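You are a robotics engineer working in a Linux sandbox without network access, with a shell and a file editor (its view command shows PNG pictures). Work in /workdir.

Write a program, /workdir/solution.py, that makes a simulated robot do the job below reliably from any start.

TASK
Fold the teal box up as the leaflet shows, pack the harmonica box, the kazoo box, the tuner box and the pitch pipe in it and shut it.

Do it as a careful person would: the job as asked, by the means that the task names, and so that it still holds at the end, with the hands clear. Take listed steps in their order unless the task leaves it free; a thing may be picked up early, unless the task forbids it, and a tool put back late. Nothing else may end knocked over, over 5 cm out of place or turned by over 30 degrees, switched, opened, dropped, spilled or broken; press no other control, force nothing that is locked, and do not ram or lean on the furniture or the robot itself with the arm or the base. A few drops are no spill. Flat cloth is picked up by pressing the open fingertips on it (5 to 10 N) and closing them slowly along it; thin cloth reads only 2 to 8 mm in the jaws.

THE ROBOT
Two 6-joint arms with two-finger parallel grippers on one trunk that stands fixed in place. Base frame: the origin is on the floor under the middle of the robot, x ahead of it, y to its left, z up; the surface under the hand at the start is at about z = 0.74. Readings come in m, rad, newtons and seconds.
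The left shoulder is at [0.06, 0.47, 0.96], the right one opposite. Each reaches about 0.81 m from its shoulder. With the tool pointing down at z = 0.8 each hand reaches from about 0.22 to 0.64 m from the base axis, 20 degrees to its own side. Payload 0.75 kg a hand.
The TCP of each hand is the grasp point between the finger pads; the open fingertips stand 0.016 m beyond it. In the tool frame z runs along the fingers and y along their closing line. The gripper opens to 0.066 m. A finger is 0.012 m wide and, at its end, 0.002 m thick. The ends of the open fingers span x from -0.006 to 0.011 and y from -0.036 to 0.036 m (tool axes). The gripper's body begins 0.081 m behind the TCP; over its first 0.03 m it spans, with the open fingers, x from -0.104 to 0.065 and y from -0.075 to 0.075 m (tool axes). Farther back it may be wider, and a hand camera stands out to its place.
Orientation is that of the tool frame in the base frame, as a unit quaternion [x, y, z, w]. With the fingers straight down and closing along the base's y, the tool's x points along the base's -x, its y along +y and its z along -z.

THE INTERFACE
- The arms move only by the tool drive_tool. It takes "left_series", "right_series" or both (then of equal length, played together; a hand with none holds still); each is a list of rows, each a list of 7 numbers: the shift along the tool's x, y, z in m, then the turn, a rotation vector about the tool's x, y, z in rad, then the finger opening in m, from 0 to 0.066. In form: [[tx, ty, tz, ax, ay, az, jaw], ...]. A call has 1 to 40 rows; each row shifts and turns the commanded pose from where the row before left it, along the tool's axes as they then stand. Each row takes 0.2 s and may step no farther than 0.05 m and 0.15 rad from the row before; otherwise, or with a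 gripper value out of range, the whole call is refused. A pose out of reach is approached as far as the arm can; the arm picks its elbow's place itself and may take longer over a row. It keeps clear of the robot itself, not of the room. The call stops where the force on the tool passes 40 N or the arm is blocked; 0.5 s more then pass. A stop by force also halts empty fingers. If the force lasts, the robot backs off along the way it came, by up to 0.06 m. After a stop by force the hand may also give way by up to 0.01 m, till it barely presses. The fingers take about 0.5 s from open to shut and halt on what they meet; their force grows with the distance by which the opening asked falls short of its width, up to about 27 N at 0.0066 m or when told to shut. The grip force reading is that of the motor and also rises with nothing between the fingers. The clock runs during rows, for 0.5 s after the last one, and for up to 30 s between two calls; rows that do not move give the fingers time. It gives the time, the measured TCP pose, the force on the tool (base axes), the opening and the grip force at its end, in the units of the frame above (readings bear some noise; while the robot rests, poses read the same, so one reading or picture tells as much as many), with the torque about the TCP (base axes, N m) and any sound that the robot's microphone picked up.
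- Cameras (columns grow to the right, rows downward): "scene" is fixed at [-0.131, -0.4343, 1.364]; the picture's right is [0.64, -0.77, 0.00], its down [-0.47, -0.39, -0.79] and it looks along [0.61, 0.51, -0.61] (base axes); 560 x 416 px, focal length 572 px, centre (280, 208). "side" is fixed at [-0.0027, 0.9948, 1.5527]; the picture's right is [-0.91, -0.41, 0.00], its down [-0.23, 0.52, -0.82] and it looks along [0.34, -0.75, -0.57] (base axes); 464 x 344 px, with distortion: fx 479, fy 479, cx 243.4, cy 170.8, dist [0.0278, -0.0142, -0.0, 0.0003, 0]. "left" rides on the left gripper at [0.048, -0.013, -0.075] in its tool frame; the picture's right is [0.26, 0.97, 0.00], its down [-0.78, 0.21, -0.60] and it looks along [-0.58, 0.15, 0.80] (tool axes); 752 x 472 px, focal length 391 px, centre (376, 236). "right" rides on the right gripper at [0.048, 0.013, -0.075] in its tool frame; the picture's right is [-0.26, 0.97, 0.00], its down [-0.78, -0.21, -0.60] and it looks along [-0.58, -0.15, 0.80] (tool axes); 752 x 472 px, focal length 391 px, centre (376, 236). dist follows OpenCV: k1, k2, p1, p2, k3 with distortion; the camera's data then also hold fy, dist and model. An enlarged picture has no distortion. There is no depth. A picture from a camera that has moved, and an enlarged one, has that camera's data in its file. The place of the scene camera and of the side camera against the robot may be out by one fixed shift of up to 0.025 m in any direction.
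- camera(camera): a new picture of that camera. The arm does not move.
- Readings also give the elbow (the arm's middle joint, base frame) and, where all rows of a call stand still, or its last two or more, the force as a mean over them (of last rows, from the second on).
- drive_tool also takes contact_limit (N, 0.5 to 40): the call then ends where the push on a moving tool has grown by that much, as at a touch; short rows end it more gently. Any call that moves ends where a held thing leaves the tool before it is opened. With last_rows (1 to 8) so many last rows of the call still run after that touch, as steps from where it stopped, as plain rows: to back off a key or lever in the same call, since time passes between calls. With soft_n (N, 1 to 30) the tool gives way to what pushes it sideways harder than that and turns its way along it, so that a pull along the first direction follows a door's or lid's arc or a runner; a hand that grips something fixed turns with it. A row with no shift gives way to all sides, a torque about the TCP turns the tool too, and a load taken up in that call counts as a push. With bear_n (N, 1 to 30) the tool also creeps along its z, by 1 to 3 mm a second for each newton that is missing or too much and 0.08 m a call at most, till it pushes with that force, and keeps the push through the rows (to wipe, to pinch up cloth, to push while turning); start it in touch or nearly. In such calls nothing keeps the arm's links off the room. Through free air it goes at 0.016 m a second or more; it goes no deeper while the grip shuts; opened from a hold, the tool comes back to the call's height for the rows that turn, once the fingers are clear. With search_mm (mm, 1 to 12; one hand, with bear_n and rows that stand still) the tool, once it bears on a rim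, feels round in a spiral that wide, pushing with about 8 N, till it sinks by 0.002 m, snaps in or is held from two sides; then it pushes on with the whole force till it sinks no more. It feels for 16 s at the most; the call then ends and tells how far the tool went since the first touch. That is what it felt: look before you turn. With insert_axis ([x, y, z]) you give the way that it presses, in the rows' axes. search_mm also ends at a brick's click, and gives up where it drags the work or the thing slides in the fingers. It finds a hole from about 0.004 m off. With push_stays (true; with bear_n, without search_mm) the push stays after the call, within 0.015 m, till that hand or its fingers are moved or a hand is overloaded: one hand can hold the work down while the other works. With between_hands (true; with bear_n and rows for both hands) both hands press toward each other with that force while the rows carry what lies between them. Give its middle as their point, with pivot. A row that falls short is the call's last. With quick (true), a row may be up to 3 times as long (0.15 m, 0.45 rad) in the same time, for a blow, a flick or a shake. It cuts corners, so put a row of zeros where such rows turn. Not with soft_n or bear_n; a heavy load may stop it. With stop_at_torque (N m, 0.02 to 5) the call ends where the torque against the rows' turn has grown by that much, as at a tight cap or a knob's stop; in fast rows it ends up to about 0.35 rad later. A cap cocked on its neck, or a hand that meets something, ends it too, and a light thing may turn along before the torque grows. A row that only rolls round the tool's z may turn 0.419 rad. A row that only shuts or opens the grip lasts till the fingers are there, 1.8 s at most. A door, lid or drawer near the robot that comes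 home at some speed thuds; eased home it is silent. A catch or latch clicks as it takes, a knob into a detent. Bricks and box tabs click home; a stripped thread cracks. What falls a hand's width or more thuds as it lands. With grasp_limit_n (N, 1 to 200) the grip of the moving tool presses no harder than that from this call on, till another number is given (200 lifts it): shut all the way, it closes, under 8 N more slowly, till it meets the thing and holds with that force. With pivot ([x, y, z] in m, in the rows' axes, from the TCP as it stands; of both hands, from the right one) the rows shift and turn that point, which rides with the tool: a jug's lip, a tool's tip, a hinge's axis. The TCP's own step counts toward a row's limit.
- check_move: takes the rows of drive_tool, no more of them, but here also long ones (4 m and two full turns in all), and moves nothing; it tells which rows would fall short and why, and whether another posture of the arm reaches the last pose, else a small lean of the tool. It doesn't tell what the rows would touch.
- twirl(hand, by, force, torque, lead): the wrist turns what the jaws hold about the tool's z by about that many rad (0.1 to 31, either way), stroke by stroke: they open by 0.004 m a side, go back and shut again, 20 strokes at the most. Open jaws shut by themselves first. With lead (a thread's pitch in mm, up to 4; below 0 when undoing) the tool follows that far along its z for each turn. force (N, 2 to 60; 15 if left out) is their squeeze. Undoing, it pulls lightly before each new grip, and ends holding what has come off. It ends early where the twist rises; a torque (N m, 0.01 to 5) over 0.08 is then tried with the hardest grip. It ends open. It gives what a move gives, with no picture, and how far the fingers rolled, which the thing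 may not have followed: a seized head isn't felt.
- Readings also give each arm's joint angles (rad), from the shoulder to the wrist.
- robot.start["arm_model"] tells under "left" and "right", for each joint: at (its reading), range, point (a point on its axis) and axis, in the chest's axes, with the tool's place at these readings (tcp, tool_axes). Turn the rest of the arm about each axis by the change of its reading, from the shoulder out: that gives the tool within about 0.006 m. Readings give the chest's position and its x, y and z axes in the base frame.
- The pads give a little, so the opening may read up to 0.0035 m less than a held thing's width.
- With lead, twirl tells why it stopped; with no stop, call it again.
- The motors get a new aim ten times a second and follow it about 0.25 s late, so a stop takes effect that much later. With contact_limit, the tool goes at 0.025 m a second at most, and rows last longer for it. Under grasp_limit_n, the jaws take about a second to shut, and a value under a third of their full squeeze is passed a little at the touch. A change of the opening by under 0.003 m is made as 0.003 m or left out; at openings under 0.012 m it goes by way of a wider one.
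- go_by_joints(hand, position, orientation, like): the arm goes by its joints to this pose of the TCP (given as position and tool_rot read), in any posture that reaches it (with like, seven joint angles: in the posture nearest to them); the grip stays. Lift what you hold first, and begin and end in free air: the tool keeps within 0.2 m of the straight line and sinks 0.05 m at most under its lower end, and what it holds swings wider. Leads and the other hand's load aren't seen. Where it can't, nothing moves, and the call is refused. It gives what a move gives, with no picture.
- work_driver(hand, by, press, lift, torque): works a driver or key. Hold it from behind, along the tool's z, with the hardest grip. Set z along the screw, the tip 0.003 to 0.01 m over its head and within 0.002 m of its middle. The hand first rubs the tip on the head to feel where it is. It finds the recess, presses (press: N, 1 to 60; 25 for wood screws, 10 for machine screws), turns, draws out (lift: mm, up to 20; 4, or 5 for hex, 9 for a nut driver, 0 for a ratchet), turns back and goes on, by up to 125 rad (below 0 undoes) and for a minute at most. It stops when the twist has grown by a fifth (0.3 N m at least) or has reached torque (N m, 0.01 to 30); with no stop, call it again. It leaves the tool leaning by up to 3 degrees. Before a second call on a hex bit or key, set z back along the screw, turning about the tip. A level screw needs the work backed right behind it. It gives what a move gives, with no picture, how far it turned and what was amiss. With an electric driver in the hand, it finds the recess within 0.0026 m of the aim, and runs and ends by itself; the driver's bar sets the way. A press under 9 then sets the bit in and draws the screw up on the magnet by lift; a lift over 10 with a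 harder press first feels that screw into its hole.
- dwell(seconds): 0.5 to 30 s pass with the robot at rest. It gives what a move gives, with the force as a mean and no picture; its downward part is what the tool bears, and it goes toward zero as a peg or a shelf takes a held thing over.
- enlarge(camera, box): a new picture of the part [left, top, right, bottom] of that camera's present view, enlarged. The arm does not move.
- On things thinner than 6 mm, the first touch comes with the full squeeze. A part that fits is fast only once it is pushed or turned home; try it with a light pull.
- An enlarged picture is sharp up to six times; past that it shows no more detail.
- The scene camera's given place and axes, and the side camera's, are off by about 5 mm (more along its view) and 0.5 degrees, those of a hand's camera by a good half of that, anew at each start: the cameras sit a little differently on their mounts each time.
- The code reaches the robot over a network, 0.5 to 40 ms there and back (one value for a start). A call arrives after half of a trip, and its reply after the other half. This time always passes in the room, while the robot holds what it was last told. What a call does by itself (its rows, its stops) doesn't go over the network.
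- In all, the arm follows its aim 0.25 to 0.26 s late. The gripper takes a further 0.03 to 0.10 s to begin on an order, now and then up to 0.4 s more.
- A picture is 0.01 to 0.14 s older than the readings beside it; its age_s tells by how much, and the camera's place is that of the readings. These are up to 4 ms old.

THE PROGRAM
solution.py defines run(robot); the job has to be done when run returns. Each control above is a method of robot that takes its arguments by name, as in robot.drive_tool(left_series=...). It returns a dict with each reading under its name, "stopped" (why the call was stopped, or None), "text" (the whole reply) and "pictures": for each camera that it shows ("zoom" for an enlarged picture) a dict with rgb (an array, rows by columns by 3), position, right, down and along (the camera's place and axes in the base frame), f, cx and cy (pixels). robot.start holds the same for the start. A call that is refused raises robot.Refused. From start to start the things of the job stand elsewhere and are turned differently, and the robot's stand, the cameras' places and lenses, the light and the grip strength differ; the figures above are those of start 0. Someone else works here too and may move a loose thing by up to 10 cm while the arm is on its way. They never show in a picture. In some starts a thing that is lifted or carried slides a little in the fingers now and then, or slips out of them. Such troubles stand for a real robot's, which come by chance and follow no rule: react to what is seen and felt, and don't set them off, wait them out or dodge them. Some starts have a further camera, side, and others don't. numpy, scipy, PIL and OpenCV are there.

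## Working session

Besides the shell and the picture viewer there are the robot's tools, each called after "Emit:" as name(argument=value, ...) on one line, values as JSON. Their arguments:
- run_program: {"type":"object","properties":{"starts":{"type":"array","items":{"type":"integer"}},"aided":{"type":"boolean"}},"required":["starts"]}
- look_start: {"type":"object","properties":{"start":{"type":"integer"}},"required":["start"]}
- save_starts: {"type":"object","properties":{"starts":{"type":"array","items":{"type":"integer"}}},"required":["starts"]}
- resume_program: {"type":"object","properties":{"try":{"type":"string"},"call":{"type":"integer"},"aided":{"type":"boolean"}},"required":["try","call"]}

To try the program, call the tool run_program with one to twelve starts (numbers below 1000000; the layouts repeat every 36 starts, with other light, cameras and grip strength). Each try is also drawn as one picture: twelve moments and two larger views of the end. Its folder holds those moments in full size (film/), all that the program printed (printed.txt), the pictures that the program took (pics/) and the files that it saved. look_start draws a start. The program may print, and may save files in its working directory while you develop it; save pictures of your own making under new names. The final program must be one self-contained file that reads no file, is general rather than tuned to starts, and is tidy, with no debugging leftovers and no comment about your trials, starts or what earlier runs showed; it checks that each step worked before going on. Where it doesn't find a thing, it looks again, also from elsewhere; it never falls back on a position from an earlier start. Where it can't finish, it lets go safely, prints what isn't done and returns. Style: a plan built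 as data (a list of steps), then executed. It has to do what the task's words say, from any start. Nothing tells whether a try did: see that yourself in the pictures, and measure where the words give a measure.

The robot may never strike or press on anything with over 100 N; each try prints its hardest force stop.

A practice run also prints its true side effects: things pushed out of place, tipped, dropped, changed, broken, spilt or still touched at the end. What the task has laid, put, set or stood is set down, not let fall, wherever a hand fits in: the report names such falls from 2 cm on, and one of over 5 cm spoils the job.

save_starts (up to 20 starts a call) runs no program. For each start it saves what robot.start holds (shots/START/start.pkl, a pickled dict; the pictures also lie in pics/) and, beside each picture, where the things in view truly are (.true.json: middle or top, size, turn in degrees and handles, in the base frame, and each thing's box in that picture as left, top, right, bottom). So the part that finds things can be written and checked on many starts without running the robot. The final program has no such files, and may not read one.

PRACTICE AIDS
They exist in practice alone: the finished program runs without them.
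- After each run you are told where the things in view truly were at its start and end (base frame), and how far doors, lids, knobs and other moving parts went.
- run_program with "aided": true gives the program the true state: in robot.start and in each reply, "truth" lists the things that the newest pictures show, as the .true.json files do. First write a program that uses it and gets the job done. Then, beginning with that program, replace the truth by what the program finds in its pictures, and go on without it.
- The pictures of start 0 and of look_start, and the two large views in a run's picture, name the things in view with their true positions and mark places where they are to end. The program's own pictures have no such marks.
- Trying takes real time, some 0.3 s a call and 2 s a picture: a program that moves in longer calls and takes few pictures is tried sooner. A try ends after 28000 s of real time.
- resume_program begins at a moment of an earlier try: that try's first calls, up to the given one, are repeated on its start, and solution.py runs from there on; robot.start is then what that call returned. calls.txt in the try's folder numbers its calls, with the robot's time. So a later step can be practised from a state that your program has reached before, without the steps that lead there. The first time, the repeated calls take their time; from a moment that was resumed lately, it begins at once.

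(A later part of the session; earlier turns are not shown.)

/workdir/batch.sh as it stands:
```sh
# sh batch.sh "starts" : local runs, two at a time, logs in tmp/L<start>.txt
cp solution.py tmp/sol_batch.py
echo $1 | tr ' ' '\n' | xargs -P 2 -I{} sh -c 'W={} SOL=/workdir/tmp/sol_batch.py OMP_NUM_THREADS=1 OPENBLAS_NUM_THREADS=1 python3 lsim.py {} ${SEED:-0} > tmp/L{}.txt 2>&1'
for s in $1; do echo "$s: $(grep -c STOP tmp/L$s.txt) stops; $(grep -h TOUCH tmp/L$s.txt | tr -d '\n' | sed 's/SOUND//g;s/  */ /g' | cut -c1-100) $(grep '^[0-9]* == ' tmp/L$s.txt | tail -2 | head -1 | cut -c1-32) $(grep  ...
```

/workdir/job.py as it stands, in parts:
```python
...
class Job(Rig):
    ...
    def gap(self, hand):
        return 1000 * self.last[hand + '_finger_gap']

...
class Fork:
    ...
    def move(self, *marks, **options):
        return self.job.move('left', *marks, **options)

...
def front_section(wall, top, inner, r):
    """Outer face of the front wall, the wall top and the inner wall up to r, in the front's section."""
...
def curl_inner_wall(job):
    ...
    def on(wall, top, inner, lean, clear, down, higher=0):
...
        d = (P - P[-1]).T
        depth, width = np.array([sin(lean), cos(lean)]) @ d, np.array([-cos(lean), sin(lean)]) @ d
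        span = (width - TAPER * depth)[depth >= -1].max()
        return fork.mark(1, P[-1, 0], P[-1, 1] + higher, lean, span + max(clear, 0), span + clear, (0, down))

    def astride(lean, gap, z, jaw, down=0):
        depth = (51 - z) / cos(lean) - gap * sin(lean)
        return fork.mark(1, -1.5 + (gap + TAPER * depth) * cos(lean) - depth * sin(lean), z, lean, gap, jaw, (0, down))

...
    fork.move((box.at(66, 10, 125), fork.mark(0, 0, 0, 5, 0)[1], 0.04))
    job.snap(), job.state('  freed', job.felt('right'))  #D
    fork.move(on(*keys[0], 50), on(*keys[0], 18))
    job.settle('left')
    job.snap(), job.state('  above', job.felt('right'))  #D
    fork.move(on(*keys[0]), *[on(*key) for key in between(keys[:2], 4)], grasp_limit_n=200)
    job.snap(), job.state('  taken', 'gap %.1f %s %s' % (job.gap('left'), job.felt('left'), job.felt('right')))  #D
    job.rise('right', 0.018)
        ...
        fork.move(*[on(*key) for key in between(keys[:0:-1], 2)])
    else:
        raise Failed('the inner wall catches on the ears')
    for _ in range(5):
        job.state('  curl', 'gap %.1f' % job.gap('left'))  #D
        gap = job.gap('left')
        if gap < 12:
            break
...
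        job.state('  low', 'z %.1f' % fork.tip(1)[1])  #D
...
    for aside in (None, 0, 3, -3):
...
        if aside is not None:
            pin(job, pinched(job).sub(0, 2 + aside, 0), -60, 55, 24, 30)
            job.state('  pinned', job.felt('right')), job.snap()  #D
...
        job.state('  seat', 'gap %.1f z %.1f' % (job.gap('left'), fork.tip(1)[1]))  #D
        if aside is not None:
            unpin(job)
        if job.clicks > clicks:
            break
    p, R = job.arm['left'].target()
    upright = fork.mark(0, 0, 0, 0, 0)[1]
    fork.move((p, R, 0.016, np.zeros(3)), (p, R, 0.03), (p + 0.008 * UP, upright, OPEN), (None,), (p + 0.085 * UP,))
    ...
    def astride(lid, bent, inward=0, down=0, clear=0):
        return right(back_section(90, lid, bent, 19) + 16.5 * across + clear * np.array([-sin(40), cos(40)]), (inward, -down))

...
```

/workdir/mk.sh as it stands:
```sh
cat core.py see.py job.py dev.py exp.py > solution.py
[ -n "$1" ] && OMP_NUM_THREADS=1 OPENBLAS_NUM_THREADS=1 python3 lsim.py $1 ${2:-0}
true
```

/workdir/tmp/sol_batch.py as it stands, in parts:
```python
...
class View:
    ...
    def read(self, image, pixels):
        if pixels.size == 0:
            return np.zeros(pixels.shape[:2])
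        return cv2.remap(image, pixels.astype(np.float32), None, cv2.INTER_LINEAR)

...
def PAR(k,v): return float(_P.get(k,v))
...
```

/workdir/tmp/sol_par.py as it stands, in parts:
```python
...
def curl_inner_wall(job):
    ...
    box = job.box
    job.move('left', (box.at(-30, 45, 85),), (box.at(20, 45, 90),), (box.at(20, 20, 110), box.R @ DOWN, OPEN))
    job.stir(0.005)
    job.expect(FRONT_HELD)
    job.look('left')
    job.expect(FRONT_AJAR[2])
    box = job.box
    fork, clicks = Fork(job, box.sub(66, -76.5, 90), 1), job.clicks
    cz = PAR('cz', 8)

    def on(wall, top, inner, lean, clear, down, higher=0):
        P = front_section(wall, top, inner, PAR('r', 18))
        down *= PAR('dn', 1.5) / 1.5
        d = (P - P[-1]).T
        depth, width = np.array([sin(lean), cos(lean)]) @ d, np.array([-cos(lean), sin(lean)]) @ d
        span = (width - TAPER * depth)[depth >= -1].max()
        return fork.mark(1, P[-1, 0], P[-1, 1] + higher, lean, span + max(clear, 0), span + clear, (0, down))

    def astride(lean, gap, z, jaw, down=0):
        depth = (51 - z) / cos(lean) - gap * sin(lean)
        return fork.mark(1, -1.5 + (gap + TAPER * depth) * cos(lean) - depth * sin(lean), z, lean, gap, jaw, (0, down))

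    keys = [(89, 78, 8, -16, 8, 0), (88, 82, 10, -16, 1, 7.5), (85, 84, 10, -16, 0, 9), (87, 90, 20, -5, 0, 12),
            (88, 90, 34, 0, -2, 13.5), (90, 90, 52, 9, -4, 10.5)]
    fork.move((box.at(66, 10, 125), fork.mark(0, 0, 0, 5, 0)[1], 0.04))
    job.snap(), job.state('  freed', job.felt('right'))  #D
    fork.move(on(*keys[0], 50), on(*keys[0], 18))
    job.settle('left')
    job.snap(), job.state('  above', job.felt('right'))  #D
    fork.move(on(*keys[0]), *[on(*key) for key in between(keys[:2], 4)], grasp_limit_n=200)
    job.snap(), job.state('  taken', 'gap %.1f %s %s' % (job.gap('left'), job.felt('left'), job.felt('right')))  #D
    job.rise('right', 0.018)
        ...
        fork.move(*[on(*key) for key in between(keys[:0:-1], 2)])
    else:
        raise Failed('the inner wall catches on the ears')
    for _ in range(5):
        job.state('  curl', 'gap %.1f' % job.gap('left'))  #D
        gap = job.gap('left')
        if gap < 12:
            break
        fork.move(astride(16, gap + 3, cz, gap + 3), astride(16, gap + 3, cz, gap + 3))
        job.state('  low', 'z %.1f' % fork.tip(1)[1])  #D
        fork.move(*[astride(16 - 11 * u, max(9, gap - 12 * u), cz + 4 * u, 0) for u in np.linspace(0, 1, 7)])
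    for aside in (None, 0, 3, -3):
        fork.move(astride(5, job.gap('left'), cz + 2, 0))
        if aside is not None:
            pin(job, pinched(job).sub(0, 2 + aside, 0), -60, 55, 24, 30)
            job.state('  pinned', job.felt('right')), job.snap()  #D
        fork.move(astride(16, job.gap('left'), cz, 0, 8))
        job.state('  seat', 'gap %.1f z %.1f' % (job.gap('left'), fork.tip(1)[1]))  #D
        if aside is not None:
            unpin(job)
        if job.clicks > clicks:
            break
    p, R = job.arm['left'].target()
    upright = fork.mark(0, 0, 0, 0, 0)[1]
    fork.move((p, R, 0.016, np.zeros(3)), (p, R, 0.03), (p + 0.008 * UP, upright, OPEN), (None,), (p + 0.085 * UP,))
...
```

```bash
cd /workdir && python - <<'E'
s=open('job.py').read()
s=s.replace("""        P = front_section(wall, top, inner, PAR('r', 18))
        down *= PAR('dn', 1.5) / 1.5
""","""        P = front_section(wall, top, inner, 24)
""")
s=s.replace("""    keys = [(89, 78, 8, -16, 8, 0), (88, 82, 10, -16, 1, 7.5), (85, 84, 10, -16, 0, 9), (87, 90, 20, -5, 0, 12),
            (88, 90, 34, 0, -2, 13.5), (90, 90, 52, 9, -4, 10.5)]""","""    keys = [(89, 78, 8, -16, 8, 0), (88, 82, 10, -16, 1, 5.5), (85, 84, 10, -16, 0, 6.5), (87, 90, 20, -5, 0, 9),
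            (88, 90, 34, 0, -2, 10), (90, 90, 52, 9, -4, 7.5)]""")
s=s.replace("    cz = PAR('cz', 8)\n","")
s=s.replace("fork.move(astride(16, gap + 3, cz, gap + 3), astride(16, gap + 3, cz, gap + 3))","fork.move(*[astride(16, gap + 3, 12, gap + 3)] * 2)")
s=s.replace("cz + 4 * u","12 + 4 * u").replace("cz + 2","14").replace("job.gap('left'), cz, 0, 8","job.gap('left'), 12, 0, 8")
open('job.py','w').write(s)
E
grep -n "cz\|PAR(" job.py; sed -n '/^def curl_inner_wall/,/^def front_state/p' job.py; sh mk.sh; CFG="var=0.03 IW=1.03" sh batch.sh "12 17"; grep -h "TROUBLE\|FAILED\|== END" tmp/L12.txt tmp/L17.txt | cut -c1-220
```

```text
def curl_inner_wall(job):
    """The left hand takes the front over from the right one, rolls the inner wall down and squeezes it home."""
    box = job.box
    job.move('left', (box.at(-30, 45, 85),), (box.at(20, 45, 90),), (box.at(20, 20, 110), box.R @ DOWN, OPEN))
    job.stir(0.005)
    job.expect(FRONT_HELD)
    job.look('left')
    job.expect(FRONT_AJAR[2])
    box = job.box
    fork, clicks = Fork(job, box.sub(66, -76.5, 90), 1), job.clicks

    def on(wall, top, inner, lean, clear, down, higher=0):
        P = front_section(wall, top, inner, 24)
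        d = (P - P[-1]).T
        depth, width = np.array([sin(lean), cos(lean)]) @ d, np.array([-cos(lean), sin(lean)]) @ d
        span = (width - TAPER * depth)[depth >= -1].max()
        return fork.mark(1, P[-1, 0], P[-1, 1] + higher, lean, span + max(clear, 0), span + clear, (0, down))

    def astride(lean, gap, z, jaw, down=0):
        depth = (51 - z) / cos(lean) - gap * sin(lean)
        return fork.mark(1, -1.5 + (gap + TAPER * depth) * cos(lean) - depth * sin(lean), z, lean, gap, jaw, (0, down))

    keys = [(89, 78, 8, -16, 8, 0), (88, 82, 10, -16, 1, 5.5), (85, 84, 10, -16, 0, 6.5), (87, 90, 20, -5, 0, 9),
            (88, 90, 34, 0, -2, 10), (90, 90, 52, 9, -4, 7.5)]
    fork.move((box.at(66, 10, 125), fork.mark(0, 0, 0, 5, 0)[1], 0.04))
    job.snap(), job.state('  freed', job.felt('right'))  #D
    fork.move(on(*keys[0], 50), on(*keys[0], 18))
    job.settle('left')
    job.snap(), job.state('  above', job.felt('right'))  #D
    fork.move(on(*keys[0]), *[on(*key) for key in between(keys[:2], 4)], grasp_limit_n=200)
    job.snap(), job.state('  taken', 'gap %.1f %s %s' % (job.gap('left'), job.felt('left'), job.felt('right')))  #D
    job.rise('right', 0.018)
    job.move('right', (job.arm['right'].target()[0] + box.R @ [-0.02, -0.07, 0.04],))
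    job.park('right')
    for attempt in range(3):
        fork.move(*[on(*key) for key in between([keys[1], (85 - 3 * attempt, *keys[2][1:])], 3)])
        job.state('  eased', 'gap %.1f' % job.gap('left'))  #D
        fork.move(*[on(*key) for key in between(keys[2:], 5)])
        job.state('  down', 'z %.1f' % fork.tip(1)[1])  #D
        if fork.tip(1)[1] < 36:
            break
        fork.move(*[on(*key) for key in between(keys[:0:-1], 2)])
    else:
        raise Failed('the inner wall catches on the ears')
    for _ in range(5):
        job.state('  curl', 'gap %.1f' % job.gap('left'))  #D
        gap = job.gap('left')
        if gap < 12:
            break
        fork.move(*[astride(16, gap + 3, 12, gap + 3)] * 2)
        job.state('  low', 'z %.1f' % fork.tip(1)[1])  #D
        fork.move(*[astride(16 - 11 * u, max(9, gap - 12 * u), 12 + 4 * u, 0) for u in np.linspace(0, 1, 7)])
    for aside in (None, 0, 3, -3):
        fork.move(astride(5, job.gap('left'), 14, 0))
        if aside is not None:
            pin(job, pinched(job).sub(0, 2 + aside, 0), -60, 55, 24, 30)
            job.state('  pinned', job.felt('right')), job.snap()  #D
        fork.move(astride(16, job.gap('left'), 12, 0, 8))
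        job.state('  seat', 'gap %.1f z %.1f' % (job.gap('left'), fork.tip(1)[1]))  #D
        if aside is not None:
            unpin(job)
        if job.clicks > clicks:
            break
    p, R = job.arm['left'].target()
    upright = fork.mark(0, 0, 0, 0, 0)[1]
    fork.move((p, R, 0.016, np.zeros(3)), (p, R, 0.03), (p + 0.008 * UP, upright, OPEN), (None,), (p + 0.085 * UP,))


def front_state(wall, inner, sides, ears):
12: 0 stops;  TOUCH rightcam/wall top t1004 [[0.34, 0.42, 0.97], [0.29, 0.19, 0.77]] 1043 == 22 shut the lid box 331, 
17: 0 stops;  TOUCH leftcam/rightrail t510 [[0.42, 0.18, 0.82], [0.29, 0.18, 0.81]] 1029 == 22 shut the lid box 369, 
1110 == END box 330,175,-12 LS=90 RS=90 FW=89 BW=87 LF=90 RF=90 LB=90 RB=90 WT=79 IW=100 LID=94 FL=85 LW=90 RW=90 
1095 == END box 368,125,-19 LS=90 RS=90 FW=89 BW=87 LF=90 RF=90 LB=90 RB=90 WT=81 IW=99 LID=94 FL=86 LW=90 RW=89 
```

```bash
cd /workdir && cp job.py job_051.py
```

```text
(no output)
```

Emit:
run_program(starts=[11,15,7,48,53,19,36,39,41,42,44,45], aided=true)

```text
start 11: the program ran to its end; ended at 1316 s after 1415 calls; force stops 0; side effects: none; picture: runs/051_start11/film.png
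truly, at the start (base frame, m): teal box middle [0.447, 0.222, 0.741], turned 38.0 degrees; harmonica box middle [0.464, -0.114, 0.759], turned 104.0 degrees; teal box inside top [0.445, 0.223, 0.743], turned 38.0 degrees; kazoo box middle [0.393, -0.134, 0.759], turned 107.0 degrees; tuner box middle [0.536, -0.094, 0.759], turned 101.0 degrees; pitch pipe middle [0.319, -0.154, 0.757], turned 105.0 degrees; teal box left side middle [0.352, 0.147, 0.741], turned to 0.0 degrees (shut 90.0, open 0.0); teal box left front ear middle [0.416, 0.067, 0.741], turned to -0.0 degrees (shut 90.0, open 0.0); teal box left back ear middle [0.29, 0.225, 0.741], turned to 0.0 degrees (shut 90.0, open 0.0); teal box front wall middle [0.509, 0.143, 0.741], turned to -0.0 degrees (shut 90.0, open 0.0); teal box back wall middle [0.384, 0.301, 0.741], turned to -0.0 degrees (shut 90.0, open 0.0); teal box wall top middle [0.526, 0.121, 0.741], turned to -0.0 degrees (shut 90.0, open 0.0); teal box inner wall middle [0.543, 0.1, 0.741], turned to -0.0 degrees (shut 90.0, open 0.0); goods board middle [0.425, -0.125, 0.744], turned 105.0 degrees; teal box right side middle [0.541, 0.297, 0.741], turned to 0.0 degrees (shut 90.0, open 0.0); teal box left lid wing middle [0.236, 0.309, 0.741], turned to 0.0 degrees (shut 90.0, open 0.0)
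truly, at the end (base frame, m): teal box middle [0.357, 0.08, 0.741], turned -20.0 degrees; harmonica box middle [0.408, 0.067, 0.754], turned 71.0 degrees; teal box inside top [0.357, 0.081, 0.743], turned -20.0 degrees; kazoo box middle [0.363, 0.078, 0.754], turned 71.0 degrees; tuner box middle [0.324, 0.126, 0.754], turned 70.0 degrees; pitch pipe middle [0.302, 0.066, 0.752], turned 126.0 degrees; goods board middle [0.425, -0.125, 0.744], turned 105.0 degrees; teal box wall top middle [0.332, 0.01, 0.789], turned to 92.2 degrees (shut 90.0, open 0.0); teal box right front ear middle [0.396, -0.012, 0.766], turned to 89.6 degrees (shut 90.0, open 0.0); teal box left back ear middle [0.315, 0.172, 0.766], turned to 89.5 degrees (shut 90.0, open 0.0); teal box front wall middle [0.331, 0.007, 0.766], turned to 89.4 degrees (shut 90.0, open 0.0); teal box inner wall middle [0.333, 0.014, 0.766], turned to 87.0 degrees (shut 90.0, open 0.0); teal box lid flap middle [0.335, 0.018, 0.763], turned to 86.6 degrees (shut 90.0, open 0.0); teal box back wall middle [0.382, 0.152, 0.766], turned to 89.2 degrees (shut 90.0, open 0.0); teal box left front ear middle [0.268, 0.033, 0.766], turned to 89.6 degrees (shut 90.0, open 0.0); recorder foot joint middle [0.38, 0.68, 0.762], turned -90.0 degrees
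truly, parts that move: teal box left side turns from 90 (shut) to 0 (open) degrees: 0 at the start, 0 to 147.2 on the way, 89.5 at the end; teal box left front ear turns from 90 (shut) to 0 (open) degrees: -0 at the start, -21.2 to 147.4 on the way, 89.6 at the end; teal box left back ear turns from 90 (shut) to 0 (open) degrees: 0 at the start, -21.4 to 168.5 on the way, 89.5 at the end; teal box front wall turns from 90 (shut) to 0 (open) degrees: -0 at the start, -4.1 to 92 on the way, 89.4 at the end; teal box back wall turns from 90 (shut) to 0 (open) degrees: -0 at the start, -1.1 to 90.5 on the way, 89.2 at the end; teal box wall top turns from 90 (shut) to 0 (open) degrees: -0 at the start, -0.2 to 97.3 on the way, 92.2 at the end; teal box inner wall turns from 90 (shut) to 0 (open) degrees: -0 at the start, -1.3 to 109.4 on the way, 87 at the end; teal box right side turns from 90 (shut) to 0 (open) degrees: 0 at the start, 0 to 147 on the way, 89.5 at the end

start 15: the program ran to its end; ended at 1440 s after 1576 calls; force stops 3, the hardest at 44 N; side effects: none; picture: runs/051_start15/film.png
truly, at the start (base frame, m): teal box middle [0.377, 0.128, 0.741], turned 8.0 degrees; harmonica box middle [0.392, -0.176, 0.759], turned -92.0 degrees; teal box inside top [0.376, 0.129, 0.743], turned 8.0 degrees; kazoo box middle [0.465, -0.176, 0.759], turned -89.0 degrees; tuner box middle [0.317, -0.175, 0.759], turned -95.0 degrees; pitch pipe middle [0.542, -0.177, 0.757], turned -91.0 degrees; goods board middle [0.432, -0.176, 0.744], turned -91.0 degrees; teal box front wall middle [0.392, 0.028, 0.741], turned to -0.0 degrees (shut 90.0, open 0.0); teal box wall top middle [0.396, 0.001, 0.741], turned to -0.0 degrees (shut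 90.0, open 0.0); teal box left side middle [0.257, 0.11, 0.741], turned to 0.0 degrees (shut 90.0, open 0.0); teal box left front ear middle [0.273, 0.009, 0.741], turned to -0.0 degrees (shut 90.0, open 0.0); teal box inner wall middle [0.399, -0.026, 0.741], turned to 0.0 degrees (shut 90.0, open 0.0); teal box back wall middle [0.362, 0.227, 0.741], turned to -0.0 degrees (shut 90.0, open 0.0); teal box right side middle [0.496, 0.146, 0.741], turned to 0.0 degrees (shut 90.0, open 0.0); teal box right front ear middle [0.511, 0.044, 0.741], turned to -0.0 degrees (shut 90.0, open 0.0); teal box left back ear middle [0.243, 0.209, 0.741], turned to 0.0 degrees (shut 90.0, open 0.0)
truly, at the end (base frame, m): teal box middle [0.365, 0.083, 0.741], turned -20.0 degrees; harmonica box middle [0.417, 0.069, 0.754], turned -110.0 degrees; teal box inside top [0.366, 0.084, 0.743], turned -20.0 degrees; kazoo box middle [0.373, 0.083, 0.754], turned -110.0 degrees; tuner box middle [0.331, 0.128, 0.754], turned -110.0 degrees; pitch pipe middle [0.312, 0.073, 0.752], turned -53.0 degrees; goods board middle [0.432, -0.176, 0.744], turned -91.0 degrees; recorder foot joint middle [0.33, 0.63, 0.762], turned -90.0 degrees; teal box wall top middle [0.34, 0.014, 0.789], turned to 91.9 degrees (shut 90.0, open 0.0); teal box left back ear middle [0.325, 0.176, 0.766], turned to 89.6 degrees (shut 90.0, open 0.0); teal box right front ear middle [0.403, -0.009, 0.766], turned to 89.6 degrees (shut 90.0, open 0.0); teal box front wall middle [0.338, 0.011, 0.766], turned to 89.4 degrees (shut 90.0, open 0.0); teal box inner wall middle [0.341, 0.017, 0.766], turned to 87.3 degrees (shut 90.0, open 0.0); teal box lid flap middle [0.342, 0.021, 0.763], turned to 87.0 degrees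 (shut 90.0, open 0.0); teal box back wall middle [0.392, 0.155, 0.766], turned to 89.6 degrees (shut 90.0, open 0.0); teal box left front ear middle [0.276, 0.037, 0.766], turned to 89.6 degrees (shut 90.0, open 0.0)
truly, parts that move: teal box front wall turns from 90 (shut) to 0 (open) degrees: -0 at the start, -3.8 to 92.7 on the way, 89.4 at the end; teal box wall top turns from 90 (shut) to 0 (open) degrees: -0 at the start, -0.2 to 97.3 on the way, 91.9 at the end; teal box left side turns from 90 (shut) to 0 (open) degrees: 0 at the start, 0 to 145.7 on the way, 89.5 at the end; teal box left front ear turns from 90 (shut) to 0 (open) degrees: -0 at the start, -18.7 to 146.3 on the way, 89.6 at the end; teal box inner wall turns from 90 (shut) to 0 (open) degrees: 0 at the start, -0.9 to 110.1 on the way, 87.3 at the end; teal box back wall turns from 90 (shut) to 0 (open) degrees: -0 at the start, -1.1 to 90.5 on the way, 89.6 at the end; teal box right side turns from 90 (shut) to 0 (open) degrees: 0 at the start, 0 to 144.5 on the way, 89.4 at the end; teal box right front ear turns from 90 (shut) to 0 (open) degrees: -0 at the start, -15.1 to 146.8 on the way, 89.6 at the end

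start 7: the program ran to its end; ended at 1317 s after 1406 calls; force stops 3, the hardest at 43 N; side effects: none; picture: runs/051_start7/film.png
truly, at the start (base frame, m): teal box middle [0.395, 0.158, 0.741], turned -20.0 degrees; harmonica box middle [0.379, -0.142, 0.759], turned -110.0 degrees; teal box inside top [0.396, 0.159, 0.743], turned -20.0 degrees; kazoo box middle [0.448, -0.164, 0.759], turned -107.0 degrees; tuner box middle [0.308, -0.119, 0.759], turned -113.0 degrees; pitch pipe middle [0.522, -0.188, 0.757], turned -108.0 degrees; teal box front wall middle [0.36, 0.063, 0.741], turned to -0.0 degrees (shut 90.0, open 0.0); teal box left front ear middle [0.247, 0.104, 0.741], turned to -0.0 degrees (shut 90.0, open 0.0); teal box left side middle [0.282, 0.2, 0.741], turned to 0.0 degrees (shut 90.0, open 0.0); teal box wall top middle [0.351, 0.037, 0.741], turned to -0.0 degrees (shut 90.0, open 0.0); teal box inner wall middle [0.341, 0.012, 0.741], turned to 0.0 degrees (shut 90.0, open 0.0); goods board middle [0.417, -0.154, 0.744], turned -108.0 degrees; teal box back wall middle [0.43, 0.252, 0.741], turned to -0.0 degrees (shut 90.0, open 0.0); teal box left back ear middle [0.317, 0.294, 0.741], turned to 0.0 degrees (shut 90.0, open 0.0); teal box right front ear middle [0.473, 0.02, 0.741], turned to -0.0 degrees (shut 90.0, open 0.0); teal box right side middle [0.508, 0.116, 0.741], turned to 0.0 degrees (shut 90.0, open 0.0)
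truly, at the end (base frame, m): teal box middle [0.356, 0.085, 0.741], turned -19.0 degrees; harmonica box middle [0.409, 0.072, 0.754], turned -109.0 degrees; teal box inside top [0.357, 0.086, 0.743], turned -19.0 degrees; kazoo box middle [0.362, 0.086, 0.754], turned -109.0 degrees; pitch pipe middle [0.304, 0.073, 0.752], turned -69.0 degrees; goods board middle [0.417, -0.154, 0.744], turned -108.0 degrees; recorder foot joint middle [0.33, 0.63, 0.762], turned -90.0 degrees; teal box wall top middle [0.332, 0.016, 0.789], turned to 94.3 degrees (shut 90.0, open 0.0); teal box right front ear middle [0.395, -0.007, 0.766], turned to 89.6 degrees (shut 90.0, open 0.0); teal box left back ear middle [0.315, 0.177, 0.765], turned to 89.4 degrees (shut 90.0, open 0.0); teal box front wall middle [0.331, 0.012, 0.766], turned to 89.4 degrees (shut 90.0, open 0.0); teal box inner wall middle [0.333, 0.019, 0.765], turned to 84.8 degrees (shut 90.0, open 0.0); teal box lid flap middle [0.334, 0.023, 0.763], turned to 84.6 degrees (shut 90.0, open 0.0); teal box back wall middle [0.382, 0.158, 0.766], turned to 87.6 degrees (shut 90.0, open 0.0); teal box left front ear middle [0.268, 0.038, 0.766], turned to 89.6 degrees (shut 90.0, open 0.0); recorder middle joint middle [0.267, 0.705, 0.76], turned -90.0 degrees
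truly, parts that move: teal box front wall turns from 90 (shut) to 0 (open) degrees: -0 at the start, -4 to 93.7 on the way, 89.4 at the end; teal box left front ear turns from 90 (shut) to 0 (open) degrees: -0 at the start, -11 to 146.9 on the way, 89.6 at the end; teal box left side turns from 90 (shut) to 0 (open) degrees: 0 at the start, 0 to 141 on the way, 89.9 at the end; teal box wall top turns from 90 (shut) to 0 (open) degrees: -0 at the start, -0.2 to 97.2 on the way, 94.3 at the end; teal box inner wall turns from 90 (shut) to 0 (open) degrees: 0 at the start, 0 to 110.8 on the way, 84.8 at the end; teal box back wall turns from 90 (shut) to 0 (open) degrees: -0 at the start, -1.5 to 90.5 on the way, 87.6 at the end; teal box left back ear turns from 90 (shut) to 0 (open) degrees: 0 at the start, -11.3 to 172 on the way, 89.4 at the end; teal box right front ear turns from 90 (shut) to 0 (open) degrees: -0 at the start, -17.9 to 146 on the way, 89.6 at the end

start 48: the program ran to its end; ended at 1400 s after 1606 calls; force stops 7, the hardest at 47 N; side effects: none; picture: runs/051_start48/film.png
truly, at the start (base frame, m): teal box middle [0.378, 0.239, 0.741], turned -8.0 degrees; harmonica box middle [0.461, -0.059, 0.759], turned -179.0 degrees; teal box inside top [0.378, 0.241, 0.743], turned -8.0 degrees; kazoo box middle [0.464, -0.132, 0.759], turned -176.0 degrees; tuner box middle [0.458, 0.016, 0.759], turned 178.0 degrees; pitch pipe middle [0.468, -0.209, 0.757], turned -177.0 degrees; teal box front wall middle [0.364, 0.139, 0.741], turned to -0.0 degrees (shut 90.0, open 0.0); teal box wall top middle [0.36, 0.112, 0.741], turned to -0.0 degrees (shut 90.0, open 0.0); teal box inner wall middle [0.357, 0.086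, 0.741], turned to -0.0 degrees (shut 90.0, open 0.0); teal box right front ear middle [0.483, 0.121, 0.741], turned to -0.0 degrees (shut 90.0, open 0.0); teal box right side middle [0.498, 0.222, 0.741], turned to 0.0 degrees (shut 90.0, open 0.0); teal box left front ear middle [0.245, 0.155, 0.741], turned to -0.0 degrees (shut 90.0, open 0.0); teal box left side middle [0.259, 0.256, 0.741], turned to 0.0 degrees (shut 90.0, open 0.0); teal box back wall middle [0.392, 0.339, 0.741], turned to -0.0 degrees (shut 90.0, open 0.0); teal box right back ear middle [0.512, 0.321, 0.741], turned to 0.0 degrees (shut 90.0, open 0.0); teal box left back ear middle [0.273, 0.355, 0.741], turned to 0.0 degrees (shut 90.0, open 0.0)
truly, at the end (base frame, m): teal box middle [0.366, 0.281, 0.742], turned 1.0 degrees; harmonica box middle [0.461, -0.059, 0.759], turned -179.0 degrees; teal box inside top [0.366, 0.282, 0.743], turned 1.0 degrees; kazoo box middle [0.464, -0.132, 0.759], turned -176.0 degrees; tuner box middle [0.458, 0.016, 0.759], turned 178.0 degrees; pitch pipe middle [0.468, -0.209, 0.757], turned -177.0 degrees; teal box left back ear middle [0.253, 0.378, 0.762], turned to -11.9 degrees (shut 90.0, open 0.0); teal box back wall middle [0.364, 0.381, 0.742], turned to -0.1 degrees (shut 90.0, open 0.0); teal box left lid wing middle [0.252, 0.477, 0.742], turned to 0.3 degrees (shut 90.0, open 0.0); teal box lid middle [0.362, 0.477, 0.741], turned to 0.1 degrees (shut 90.0, open 0.0); teal box left side middle [0.261, 0.278, 0.764], turned to 67.9 degrees (shut 90.0, open 0.0); teal box right back ear middle [0.471, 0.383, 0.763], turned to -0.6 degrees (shut 90.0, open 0.0); teal box lid flap middle [0.36, 0.568, 0.742], turned to 1.3 degrees (shut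 90.0, open 0.0); goods board middle [0.463, -0.099, 0.744], turned -177.0 degrees; teal box right lid wing middle [0.472, 0.482, 0.742], turned to 0.3 degrees (shut 90.0, open 0.0); teal box left front ear middle [0.289, 0.199, 0.774], turned to 76.2 degrees (shut 90.0, open 0.0)
truly, parts that move: teal box front wall turns from 90 (shut) to 0 (open) degrees: -0 at the start, -5.3 to 91.7 on the way, 13.2 at the end; teal box wall top turns from 90 (shut) to 0 (open) degrees: -0 at the start, -0.2 to 70.9 on the way, 19.6 at the end; teal box inner wall turns from 90 (shut) to 0 (open) degrees: -0 at the start, -0 to 154 on the way, 92.6 at the end; teal box right front ear turns from 90 (shut) to 0 (open) degrees: -0 at the start, -9.4 to 145.7 on the way, 68.3 at the end; teal box right side turns from 90 (shut) to 0 (open) degrees: 0 at the start, 0 to 141.9 on the way, 63.8 at the end; teal box left front ear turns from 90 (shut) to 0 (open) degrees: -0 at the start, -27.5 to 146.3 on the way, 76.2 at the end; teal box left side turns from 90 (shut) to 0 (open) degrees: 0 at the start, 0 to 149.2 on the way, 67.9 at the end; teal box back wall turns from 90 (shut) to 0 (open) degrees: -0 at the start, -3.3 to 1.2 on the way, -0.1 at the end

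start 53: the program ran to its end; ended at 1568 s after 1741 calls; force stops 15, the hardest at 45 N; side effects: none; picture: runs/051_start53/film.png
truly, at the start (base frame, m): teal box middle [0.37, 0.276, 0.741], turned -1.0 degrees; harmonica box middle [0.386, -0.05, 0.759], turned -116.0 degrees; teal box inside top [0.37, 0.278, 0.743], turned -1.0 degrees; kazoo box middle [0.452, -0.08, 0.759], turned -113.0 degrees; tuner box middle [0.317, -0.019, 0.759], turned -119.0 degrees; pitch pipe middle [0.522, -0.111, 0.757], turned -114.0 degrees; teal box front wall middle [0.369, 0.175, 0.741], turned to -0.0 degrees (shut 90.0, open 0.0); teal box back wall middle [0.371, 0.377, 0.741], turned to -0.0 degrees (shut 90.0, open 0.0); teal box right side middle [0.491, 0.275, 0.741], turned to 0.0 degrees (shut 90.0, open 0.0); teal box wall top middle [0.369, 0.148, 0.741], turned to -0.0 degrees (shut 90.0, open 0.0); teal box left side middle [0.249, 0.277, 0.741], turned to 0.0 degrees (shut 90.0, open 0.0); teal box right front ear middle [0.49, 0.173, 0.741], turned to -0.0 degrees (shut 90.0, open 0.0); teal box right back ear middle [0.491, 0.375, 0.741], turned to 0.0 degrees (shut 90.0, open 0.0); teal box inner wall middle [0.368, 0.121, 0.741], turned to 0.0 degrees (shut 90.0, open 0.0); teal box left front ear middle [0.248, 0.175, 0.741], turned to -0.0 degrees (shut 90.0, open 0.0); teal box left back ear middle [0.25, 0.378, 0.741], turned to 0.0 degrees (shut 90.0, open 0.0)
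truly, at the end (base frame, m): teal box middle [0.359, 0.133, 0.741], turned -20.0 degrees; harmonica box middle [0.414, 0.121, 0.754], turned -109.0 degrees; teal box inside top [0.36, 0.135, 0.743], turned -20.0 degrees; kazoo box middle [0.37, 0.133, 0.754], turned -109.0 degrees; tuner box middle [0.326, 0.176, 0.754], turned -110.0 degrees; pitch pipe middle [0.307, 0.123, 0.752], turned -82.0 degrees; teal box left back ear middle [0.318, 0.226, 0.766], turned to 89.4 degrees (shut 90.0, open 0.0); goods board middle [0.425, -0.067, 0.744], turned -114.0 degrees; teal box back wall middle [0.385, 0.206, 0.766], turned to 87.9 degrees (shut 90.0, open 0.0); teal box left lid wing middle [0.275, 0.168, 0.768], turned to 92.6 degrees (shut 90.0, open 0.0); teal box left side middle [0.268, 0.165, 0.766], turned to 89.7 degrees (shut 90.0, open 0.0); teal box lid middle [0.361, 0.14, 0.786], turned to 94.7 degrees (shut 90.0, open 0.0); teal box right back ear middle [0.449, 0.179, 0.766], turned to 89.4 degrees (shut 90.0, open 0.0); teal box wall top middle [0.334, 0.064, 0.789], turned to 91.0 degrees (shut 90.0, open 0.0); teal box front wall middle [0.333, 0.061, 0.766], turned to 89.4 degrees (shut 90.0, open 0.0); teal box inner wall middle [0.336, 0.067, 0.766], turned to 88.1 degrees (shut 90.0, open 0.0)
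truly, parts that move: teal box front wall turns from 90 (shut) to 0 (open) degrees: -0 at the start, -4.7 to 91.9 on the way, 89.4 at the end; teal box back wall turns from 90 (shut) to 0 (open) degrees: -0 at the start, -1 to 90.5 on the way, 87.9 at the end; teal box right side turns from 90 (shut) to 0 (open) degrees: 0 at the start, 0 to 148.7 on the way, 89.6 at the end; teal box wall top turns from 90 (shut) to 0 (open) degrees: -0 at the start, -0.1 to 97 on the way, 91 at the end; teal box left side turns from 90 (shut) to 0 (open) degrees: 0 at the start, 0 to 143.4 on the way, 89.7 at the end; teal box right front ear turns from 90 (shut) to 0 (open) degrees: -0 at the start, -26.4 to 146.1 on the way, 89.6 at the end; teal box right back ear turns from 90 (shut) to 0 (open) degrees: 0 at the start, -26.6 to 170.8 on the way, 89.4 at the end; teal box inner wall turns from 90 (shut) to 0 (open) degrees: 0 at the start, -0.1 to 109.3 on the way, 88.1 at the end

start 19: the program ran to its end; ended at 1377 s after 1460 calls; force stops 2, the hardest at 40 N; side effects: none; picture: runs/051_start19/film.png
truly, at the start (base frame, m): teal box middle [0.418, 0.203, 0.741], turned 2.0 degrees; harmonica box middle [0.392, -0.098, 0.759], turned -98.0 degrees; teal box inside top [0.418, 0.205, 0.743], turned 2.0 degrees; kazoo box middle [0.464, -0.105, 0.759], turned -95.0 degrees; tuner box middle [0.317, -0.089, 0.759], turned -101.0 degrees; pitch pipe middle [0.541, -0.114, 0.757], turned -96.0 degrees; goods board middle [0.432, -0.102, 0.744], turned -96.0 degrees; teal box front wall middle [0.421, 0.103, 0.741], turned to -0.0 degrees (shut 90.0, open 0.0); teal box left side middle [0.298, 0.2, 0.741], turned to 0.0 degrees (shut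 90.0, open 0.0); teal box back wall middle [0.415, 0.304, 0.741], turned to -0.0 degrees (shut 90.0, open 0.0); teal box wall top middle [0.422, 0.075, 0.741], turned to -0.0 degrees (shut 90.0, open 0.0); teal box right side middle [0.539, 0.207, 0.741], turned to 0.0 degrees (shut 90.0, open 0.0); teal box left front ear middle [0.301, 0.097, 0.741], turned to -0.0 degrees (shut 90.0, open 0.0); teal box left back ear middle [0.295, 0.3, 0.741], turned to 0.0 degrees (shut 90.0, open 0.0); teal box inner wall middle [0.423, 0.048, 0.741], turned to 0.0 degrees (shut 90.0, open 0.0); teal box right front ear middle [0.542, 0.105, 0.741], turned to -0.0 degrees (shut 90.0, open 0.0)
truly, at the end (base frame, m): teal box middle [0.358, 0.081, 0.741], turned -19.0 degrees; harmonica box middle [0.412, 0.069, 0.754], turned -109.0 degrees; teal box inside top [0.359, 0.083, 0.743], turned -19.0 degrees; tuner box middle [0.326, 0.126, 0.754], turned -107.0 degrees; goods board middle [0.432, -0.102, 0.744], turned -96.0 degrees; teal box wall top middle [0.335, 0.012, 0.789], turned to 92.2 degrees (shut 90.0, open 0.0); teal box left back ear middle [0.316, 0.173, 0.766], turned to 89.6 degrees (shut 90.0, open 0.0); teal box front wall middle [0.334, 0.008, 0.766], turned to 89.4 degrees (shut 90.0, open 0.0); teal box inner wall middle [0.336, 0.015, 0.766], turned to 87.0 degrees (shut 90.0, open 0.0); teal box lid flap middle [0.337, 0.019, 0.763], turned to 87.2 degrees (shut 90.0, open 0.0); recorder foot joint middle [0.33, 0.68, 0.762], turned -90.0 degrees; teal box back wall middle [0.383, 0.154, 0.766], turned to 89.7 degrees (shut 90.0, open 0.0); teal box left front ear middle [0.271, 0.033, 0.766], turned to 89.6 degrees (shut 90.0, open 0.0); teal box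 left lid wing middle [0.272, 0.113, 0.768], turned to 89.5 degrees (shut 90.0, open 0.0); teal box left side middle [0.267, 0.112, 0.766], turned to 89.5 degrees (shut 90.0, open 0.0); teal box lid middle [0.36, 0.086, 0.786], turned to 92.9 degrees (shut 90.0, open 0.0)
truly, parts that move: teal box front wall turns from 90 (shut) to 0 (open) degrees: -0 at the start, -2.8 to 93.1 on the way, 89.4 at the end; teal box left side turns from 90 (shut) to 0 (open) degrees: 0 at the start, 0 to 140 on the way, 89.5 at the end; teal box back wall turns from 90 (shut) to 0 (open) degrees: -0 at the start, -1.1 to 90.5 on the way, 89.7 at the end; teal box wall top turns from 90 (shut) to 0 (open) degrees: -0 at the start, -0.2 to 97.4 on the way, 92.2 at the end; teal box right side turns from 90 (shut) to 0 (open) degrees: 0 at the start, 0 to 145.2 on the way, 89.4 at the end; teal box left front ear turns from 90 (shut) to 0 (open) degrees: -0 at the start, -7.1 to 146.3 on the way, 89.6 at the end; teal box left back ear turns from 90 (shut) to 0 (open) degrees: 0 at the start, -7.3 to 172 on the way, 89.6 at the end; teal box inner wall turns from 90 (shut) to 0 (open) degrees: 0 at the start, -1.5 to 108.4 on the way, 87 at the end

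start 36: the program ran to its end; ended at 1375 s after 1448 calls; force stops 0; side effects: none; picture: runs/051_start36/film.png
truly, at the start (base frame, m): teal box middle [0.39, 0.088, 0.741], turned -11.0 degrees; harmonica box middle [0.386, -0.174, 0.759], turned -87.0 degrees; teal box inside top [0.391, 0.09, 0.743], turned -11.0 degrees; kazoo box middle [0.459, -0.167, 0.759], turned -84.0 degrees; tuner box middle [0.311, -0.18, 0.759], turned -90.0 degrees; pitch pipe middle [0.535, -0.16, 0.757], turned -85.0 degrees; teal box left side middle [0.272, 0.111, 0.741], turned to 0.0 degrees (shut 90.0, open 0.0); teal box left back ear middle [0.291, 0.209, 0.741], turned to 0.0 degrees (shut 90.0, open 0.0); teal box back wall middle [0.409, 0.187, 0.741], turned to -0.0 degrees (shut 90.0, open 0.0); teal box front wall middle [0.371, -0.011, 0.741], turned to -0.0 degrees (shut 90.0, open 0.0); teal box left front ear middle [0.253, 0.01, 0.741], turned to -0.0 degrees (shut 90.0, open 0.0); teal box wall top middle [0.366, -0.038, 0.741], turned to -0.0 degrees (shut 90.0, open 0.0); teal box inner wall middle [0.361, -0.064, 0.741], turned to 0.0 degrees (shut 90.0, open 0.0); goods board middle [0.426, -0.17, 0.744], turned -85.0 degrees; teal box right side middle [0.509, 0.065, 0.741], turned to 0.0 degrees (shut 90.0, open 0.0); teal box left lid wing middle [0.32, 0.305, 0.741], turned to 0.0 degrees (shut 90.0, open 0.0)
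truly, at the end (base frame, m): teal box middle [0.357, 0.085, 0.741], turned -20.0 degrees; harmonica box middle [0.406, 0.071, 0.754], turned -109.0 degrees; teal box inside top [0.357, 0.086, 0.743], turned -20.0 degrees; kazoo box middle [0.362, 0.083, 0.754], turned -111.0 degrees; tuner box middle [0.323, 0.129, 0.754], turned -109.0 degrees; pitch pipe middle [0.302, 0.074, 0.752], turned -48.0 degrees; goods board middle [0.426, -0.17, 0.744], turned -85.0 degrees; recorder foot joint middle [0.33, 0.58, 0.762], turned -90.0 degrees; teal box left back ear middle [0.317, 0.178, 0.766], turned to 89.5 degrees (shut 90.0, open 0.0); recorder middle joint middle [0.267, 0.655, 0.76], turned -90.0 degrees; teal box wall top middle [0.331, 0.016, 0.789], turned to 92.0 degrees (shut 90.0, open 0.0); teal box right front ear middle [0.394, -0.007, 0.766], turned to 89.6 degrees (shut 90.0, open 0.0); recorder rest middle [0.3, 0.655, 0.746], turned -90.0 degrees; teal box front wall middle [0.33, 0.013, 0.766], turned to 89.4 degrees (shut 90.0, open 0.0); teal box inner wall middle [0.332, 0.019, 0.766], turned to 87.2 degrees (shut 90.0, open 0.0); teal box back wall middle [0.383, 0.157, 0.766], turned to 89.3 degrees (shut 90.0, open 0.0)
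truly, parts that move: teal box left side turns from 90 (shut) to 0 (open) degrees: 0 at the start, 0 to 150.7 on the way, 89.5 at the end; teal box left back ear turns from 90 (shut) to 0 (open) degrees: 0 at the start, -32.2 to 167.7 on the way, 89.5 at the end; teal box back wall turns from 90 (shut) to 0 (open) degrees: -0 at the start, -1 to 90.5 on the way, 89.3 at the end; teal box front wall turns from 90 (shut) to 0 (open) degrees: -0 at the start, -5.3 to 92.1 on the way, 89.4 at the end; teal box left front ear turns from 90 (shut) to 0 (open) degrees: -0 at the start, -32 to 145.7 on the way, 89.6 at the end; teal box wall top turns from 90 (shut) to 0 (open) degrees: -0 at the start, -0.1 to 96.3 on the way, 92 at the end; teal box inner wall turns from 90 (shut) to 0 (open) degrees: 0 at the start, -0.3 to 112.3 on the way, 87.2 at the end; teal box right side turns from 90 (shut) to 0 (open) degrees: 0 at the start, 0 to 146.5 on the way, 89.5 at the end

start 39: the program ran to its end; ended at 1483 s after 1570 calls; force stops 6, the hardest at 46 N; side effects: none; picture: runs/051_start39/film.png
truly, at the start (base frame, m): teal box middle [0.475, 0.16, 0.741], turned -37.0 degrees; harmonica box middle [0.507, -0.142, 0.759], turned -87.0 degrees; teal box inside top [0.476, 0.161, 0.743], turned -37.0 degrees; kazoo box middle [0.58, -0.136, 0.759], turned -84.0 degrees; tuner box middle [0.432, -0.149, 0.759], turned -90.0 degrees; pitch pipe middle [0.656, -0.129, 0.757], turned -85.0 degrees; goods board middle [0.547, -0.139, 0.744], turned -85.0 degrees; teal box left side middle [0.379, 0.233, 0.741], turned to 0.0 degrees (shut 90.0, open 0.0); teal box left front ear middle [0.317, 0.152, 0.741], turned to -0.0 degrees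 (shut 90.0, open 0.0); teal box front wall middle [0.413, 0.08, 0.741], turned to -0.0 degrees (shut 90.0, open 0.0); teal box wall top middle [0.397, 0.058, 0.741], turned to -0.0 degrees (shut 90.0, open 0.0); teal box left back ear middle [0.44, 0.312, 0.741], turned to 0.0 degrees (shut 90.0, open 0.0); teal box inner wall middle [0.38, 0.037, 0.741], turned to -0.0 degrees (shut 90.0, open 0.0); teal box back wall middle [0.536, 0.239, 0.741], turned to -0.0 degrees (shut 90.0, open 0.0); teal box right front ear middle [0.508, 0.005, 0.741], turned to -0.0 degrees (shut 90.0, open 0.0); teal box right side middle [0.57, 0.086, 0.741], turned to 0.0 degrees (shut 90.0, open 0.0)
truly, at the end (base frame, m): teal box middle [0.353, 0.086, 0.741], turned -20.0 degrees; teal box inside top [0.353, 0.087, 0.743], turned -20.0 degrees; recorder foot joint middle [0.429, 0.58, 0.762], turned -90.0 degrees; teal box left back ear middle [0.312, 0.178, 0.766], turned to 89.4 degrees (shut 90.0, open 0.0); teal box wall top middle [0.328, 0.016, 0.789], turned to 92.6 degrees (shut 90.0, open 0.0); teal box right front ear middle [0.391, -0.006, 0.766], turned to 89.6 degrees (shut 90.0, open 0.0); recorder middle joint middle [0.367, 0.655, 0.76], turned -90.0 degrees; goods board middle [0.547, -0.139, 0.744], turned -85.0 degrees; teal box front wall middle [0.327, 0.013, 0.766], turned to 89.4 degrees (shut 90.0, open 0.0); teal box inner wall middle [0.329, 0.02, 0.766], turned to 86.5 degrees (shut 90.0, open 0.0); teal box lid flap middle [0.33, 0.024, 0.766], turned to 85.6 degrees (shut 90.0, open 0.0); teal box back wall middle [0.379, 0.159, 0.766], turned to 87.5 degrees (shut 90.0, open 0.0); recorder rest middle [0.4, 0.655, 0.746], turned -90.0 degrees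; teal box left front ear middle [0.264, 0.039, 0.766], turned to 89.6 degrees (shut 90.0, open 0.0); teal box left lid wing middle [0.267, 0.121, 0.769], turned to 89.5 degrees (shut 90.0, open 0.0); teal box left side middle [0.262, 0.118, 0.766], turned to 89.7 degrees (shut 90.0, open 0.0)
truly, parts that move: teal box left side turns from 90 (shut) to 0 (open) degrees: 0 at the start, 0 to 142.9 on the way, 89.7 at the end; teal box left front ear turns from 90 (shut) to 0 (open) degrees: -0 at the start, -16.1 to 146.1 on the way, 89.6 at the end; teal box front wall turns from 90 (shut) to 0 (open) degrees: -0 at the start, -3.5 to 93.1 on the way, 89.4 at the end; teal box wall top turns from 90 (shut) to 0 (open) degrees: -0 at the start, -0.3 to 98.1 on the way, 92.6 at the end; teal box left back ear turns from 90 (shut) to 0 (open) degrees: 0 at the start, -16.4 to 170.8 on the way, 89.4 at the end; teal box inner wall turns from 90 (shut) to 0 (open) degrees: -0 at the start, -1.4 to 109.9 on the way, 86.5 at the end; teal box back wall turns from 90 (shut) to 0 (open) degrees: -0 at the start, -0.9 to 90.5 on the way, 87.5 at the end; teal box right front ear turns from 90 (shut) to 0 (open) degrees: -0 at the start, -27.7 to 145.8 on the way, 89.6 at the end

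start 41: the program ran to its end; ended at 1692 s after 1883 calls; force stops 3, the hardest at 40 N; side effects: none; picture: runs/051_start41/film.png
truly, at the start (base frame, m): teal box middle [0.521, 0.236, 0.741], turned 5.0 degrees; harmonica box middle [0.402, -0.122, 0.759], turned -77.0 degrees; teal box inside top [0.521, 0.238, 0.743], turned 5.0 degrees; kazoo box middle [0.473, -0.104, 0.759], turned -74.0 degrees; tuner box middle [0.33, -0.14, 0.759], turned -80.0 degrees; pitch pipe middle [0.548, -0.084, 0.757], turned -76.0 degrees; goods board middle [0.441, -0.112, 0.744], turned -76.0 degrees; teal box left side middle [0.401, 0.226, 0.741], turned to 0.0 degrees (shut 90.0, open 0.0); teal box left front ear middle [0.41, 0.124, 0.741], turned to -0.0 degrees (shut 90.0, open 0.0); teal box left back ear middle [0.393, 0.326, 0.741], turned to 0.0 degrees (shut 90.0, open 0.0); teal box front wall middle [0.53, 0.136, 0.741], turned to -0.0 degrees (shut 90.0, open 0.0); teal box wall top middle [0.533, 0.109, 0.741], turned to -0.0 degrees (shut 90.0, open 0.0); teal box back wall middle [0.513, 0.337, 0.741], turned to -0.0 degrees (shut 90.0, open 0.0); teal box inner wall middle [0.535, 0.082, 0.741], turned to 0.0 degrees (shut 90.0, open 0.0); teal box left lid wing middle [0.394, 0.425, 0.741], turned to 0.0 degrees (shut 90.0, open 0.0); teal box lid middle [0.504, 0.432, 0.741], turned to 0.0 degrees (shut 90.0, open 0.0)
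truly, at the end (base frame, m): teal box middle [0.363, 0.103, 0.741], turned -14.0 degrees; harmonica box middle [0.419, 0.09, 0.754], turned -99.0 degrees; kazoo box middle [0.374, 0.103, 0.754], turned -103.0 degrees; tuner box middle [0.328, 0.143, 0.754], turned -103.0 degrees; pitch pipe middle [0.312, 0.083, 0.752], turned -38.0 degrees; goods board middle [0.435, -0.111, 0.744], turned -75.0 degrees; teal box left back ear middle [0.314, 0.192, 0.766], turned to 89.6 degrees (shut 90.0, open 0.0); teal box back wall middle [0.382, 0.178, 0.766], turned to 89.7 degrees (shut 90.0, open 0.0); teal box wall top middle [0.345, 0.032, 0.789], turned to 91.2 degrees (shut 90.0, open 0.0); recorder foot joint middle [0.38, 0.68, 0.762], turned -90.0 degrees; teal box front wall middle [0.344, 0.029, 0.766], turned to 89.4 degrees (shut 90.0, open 0.0); teal box inner wall middle [0.346, 0.036, 0.766], turned to 87.9 degrees (shut 90.0, open 0.0); teal box lid flap middle [0.347, 0.039, 0.763], turned to 87.1 degrees (shut 90.0, open 0.0); teal box left lid wing middle [0.275, 0.129, 0.768], turned to 91.4 degrees (shut 90.0, open 0.0); teal box left side middle [0.27, 0.127, 0.766], turned to 89.5 degrees (shut 90.0, open 0.0); teal box right back ear middle [0.449, 0.157, 0.766], turned to 89.6 degrees (shut 90.0, open 0.0)
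truly, parts that move: teal box left side turns from 90 (shut) to 0 (open) degrees: 0 at the start, 0 to 146.6 on the way, 89.5 at the end; teal box left front ear turns from 90 (shut) to 0 (open) degrees: -0 at the start, -20.5 to 147.3 on the way, 89.6 at the end; teal box left back ear turns from 90 (shut) to 0 (open) degrees: 0 at the start, -20.7 to 170.6 on the way, 89.6 at the end; teal box front wall turns from 90 (shut) to 0 (open) degrees: -0 at the start, -3.4 to 92.1 on the way, 89.4 at the end; teal box wall top turns from 90 (shut) to 0 (open) degrees: -0 at the start, -0.1 to 96.9 on the way, 91.2 at the end; teal box back wall turns from 90 (shut) to 0 (open) degrees: -0 at the start, -1.5 to 90.5 on the way, 89.7 at the end; teal box inner wall turns from 90 (shut) to 0 (open) degrees: 0 at the start, -1 to 110.5 on the way, 87.9 at the end; teal box left lid wing turns from 90 (shut) to 0 (open) degrees: 0 at the start, 0 to 164.4 on the way, 91.4 at the end

start 42: the program ran to its end; ended at 1341 s after 1474 calls; force stops 3, the hardest at 40 N; side effects: none; picture: runs/051_start42/film.png
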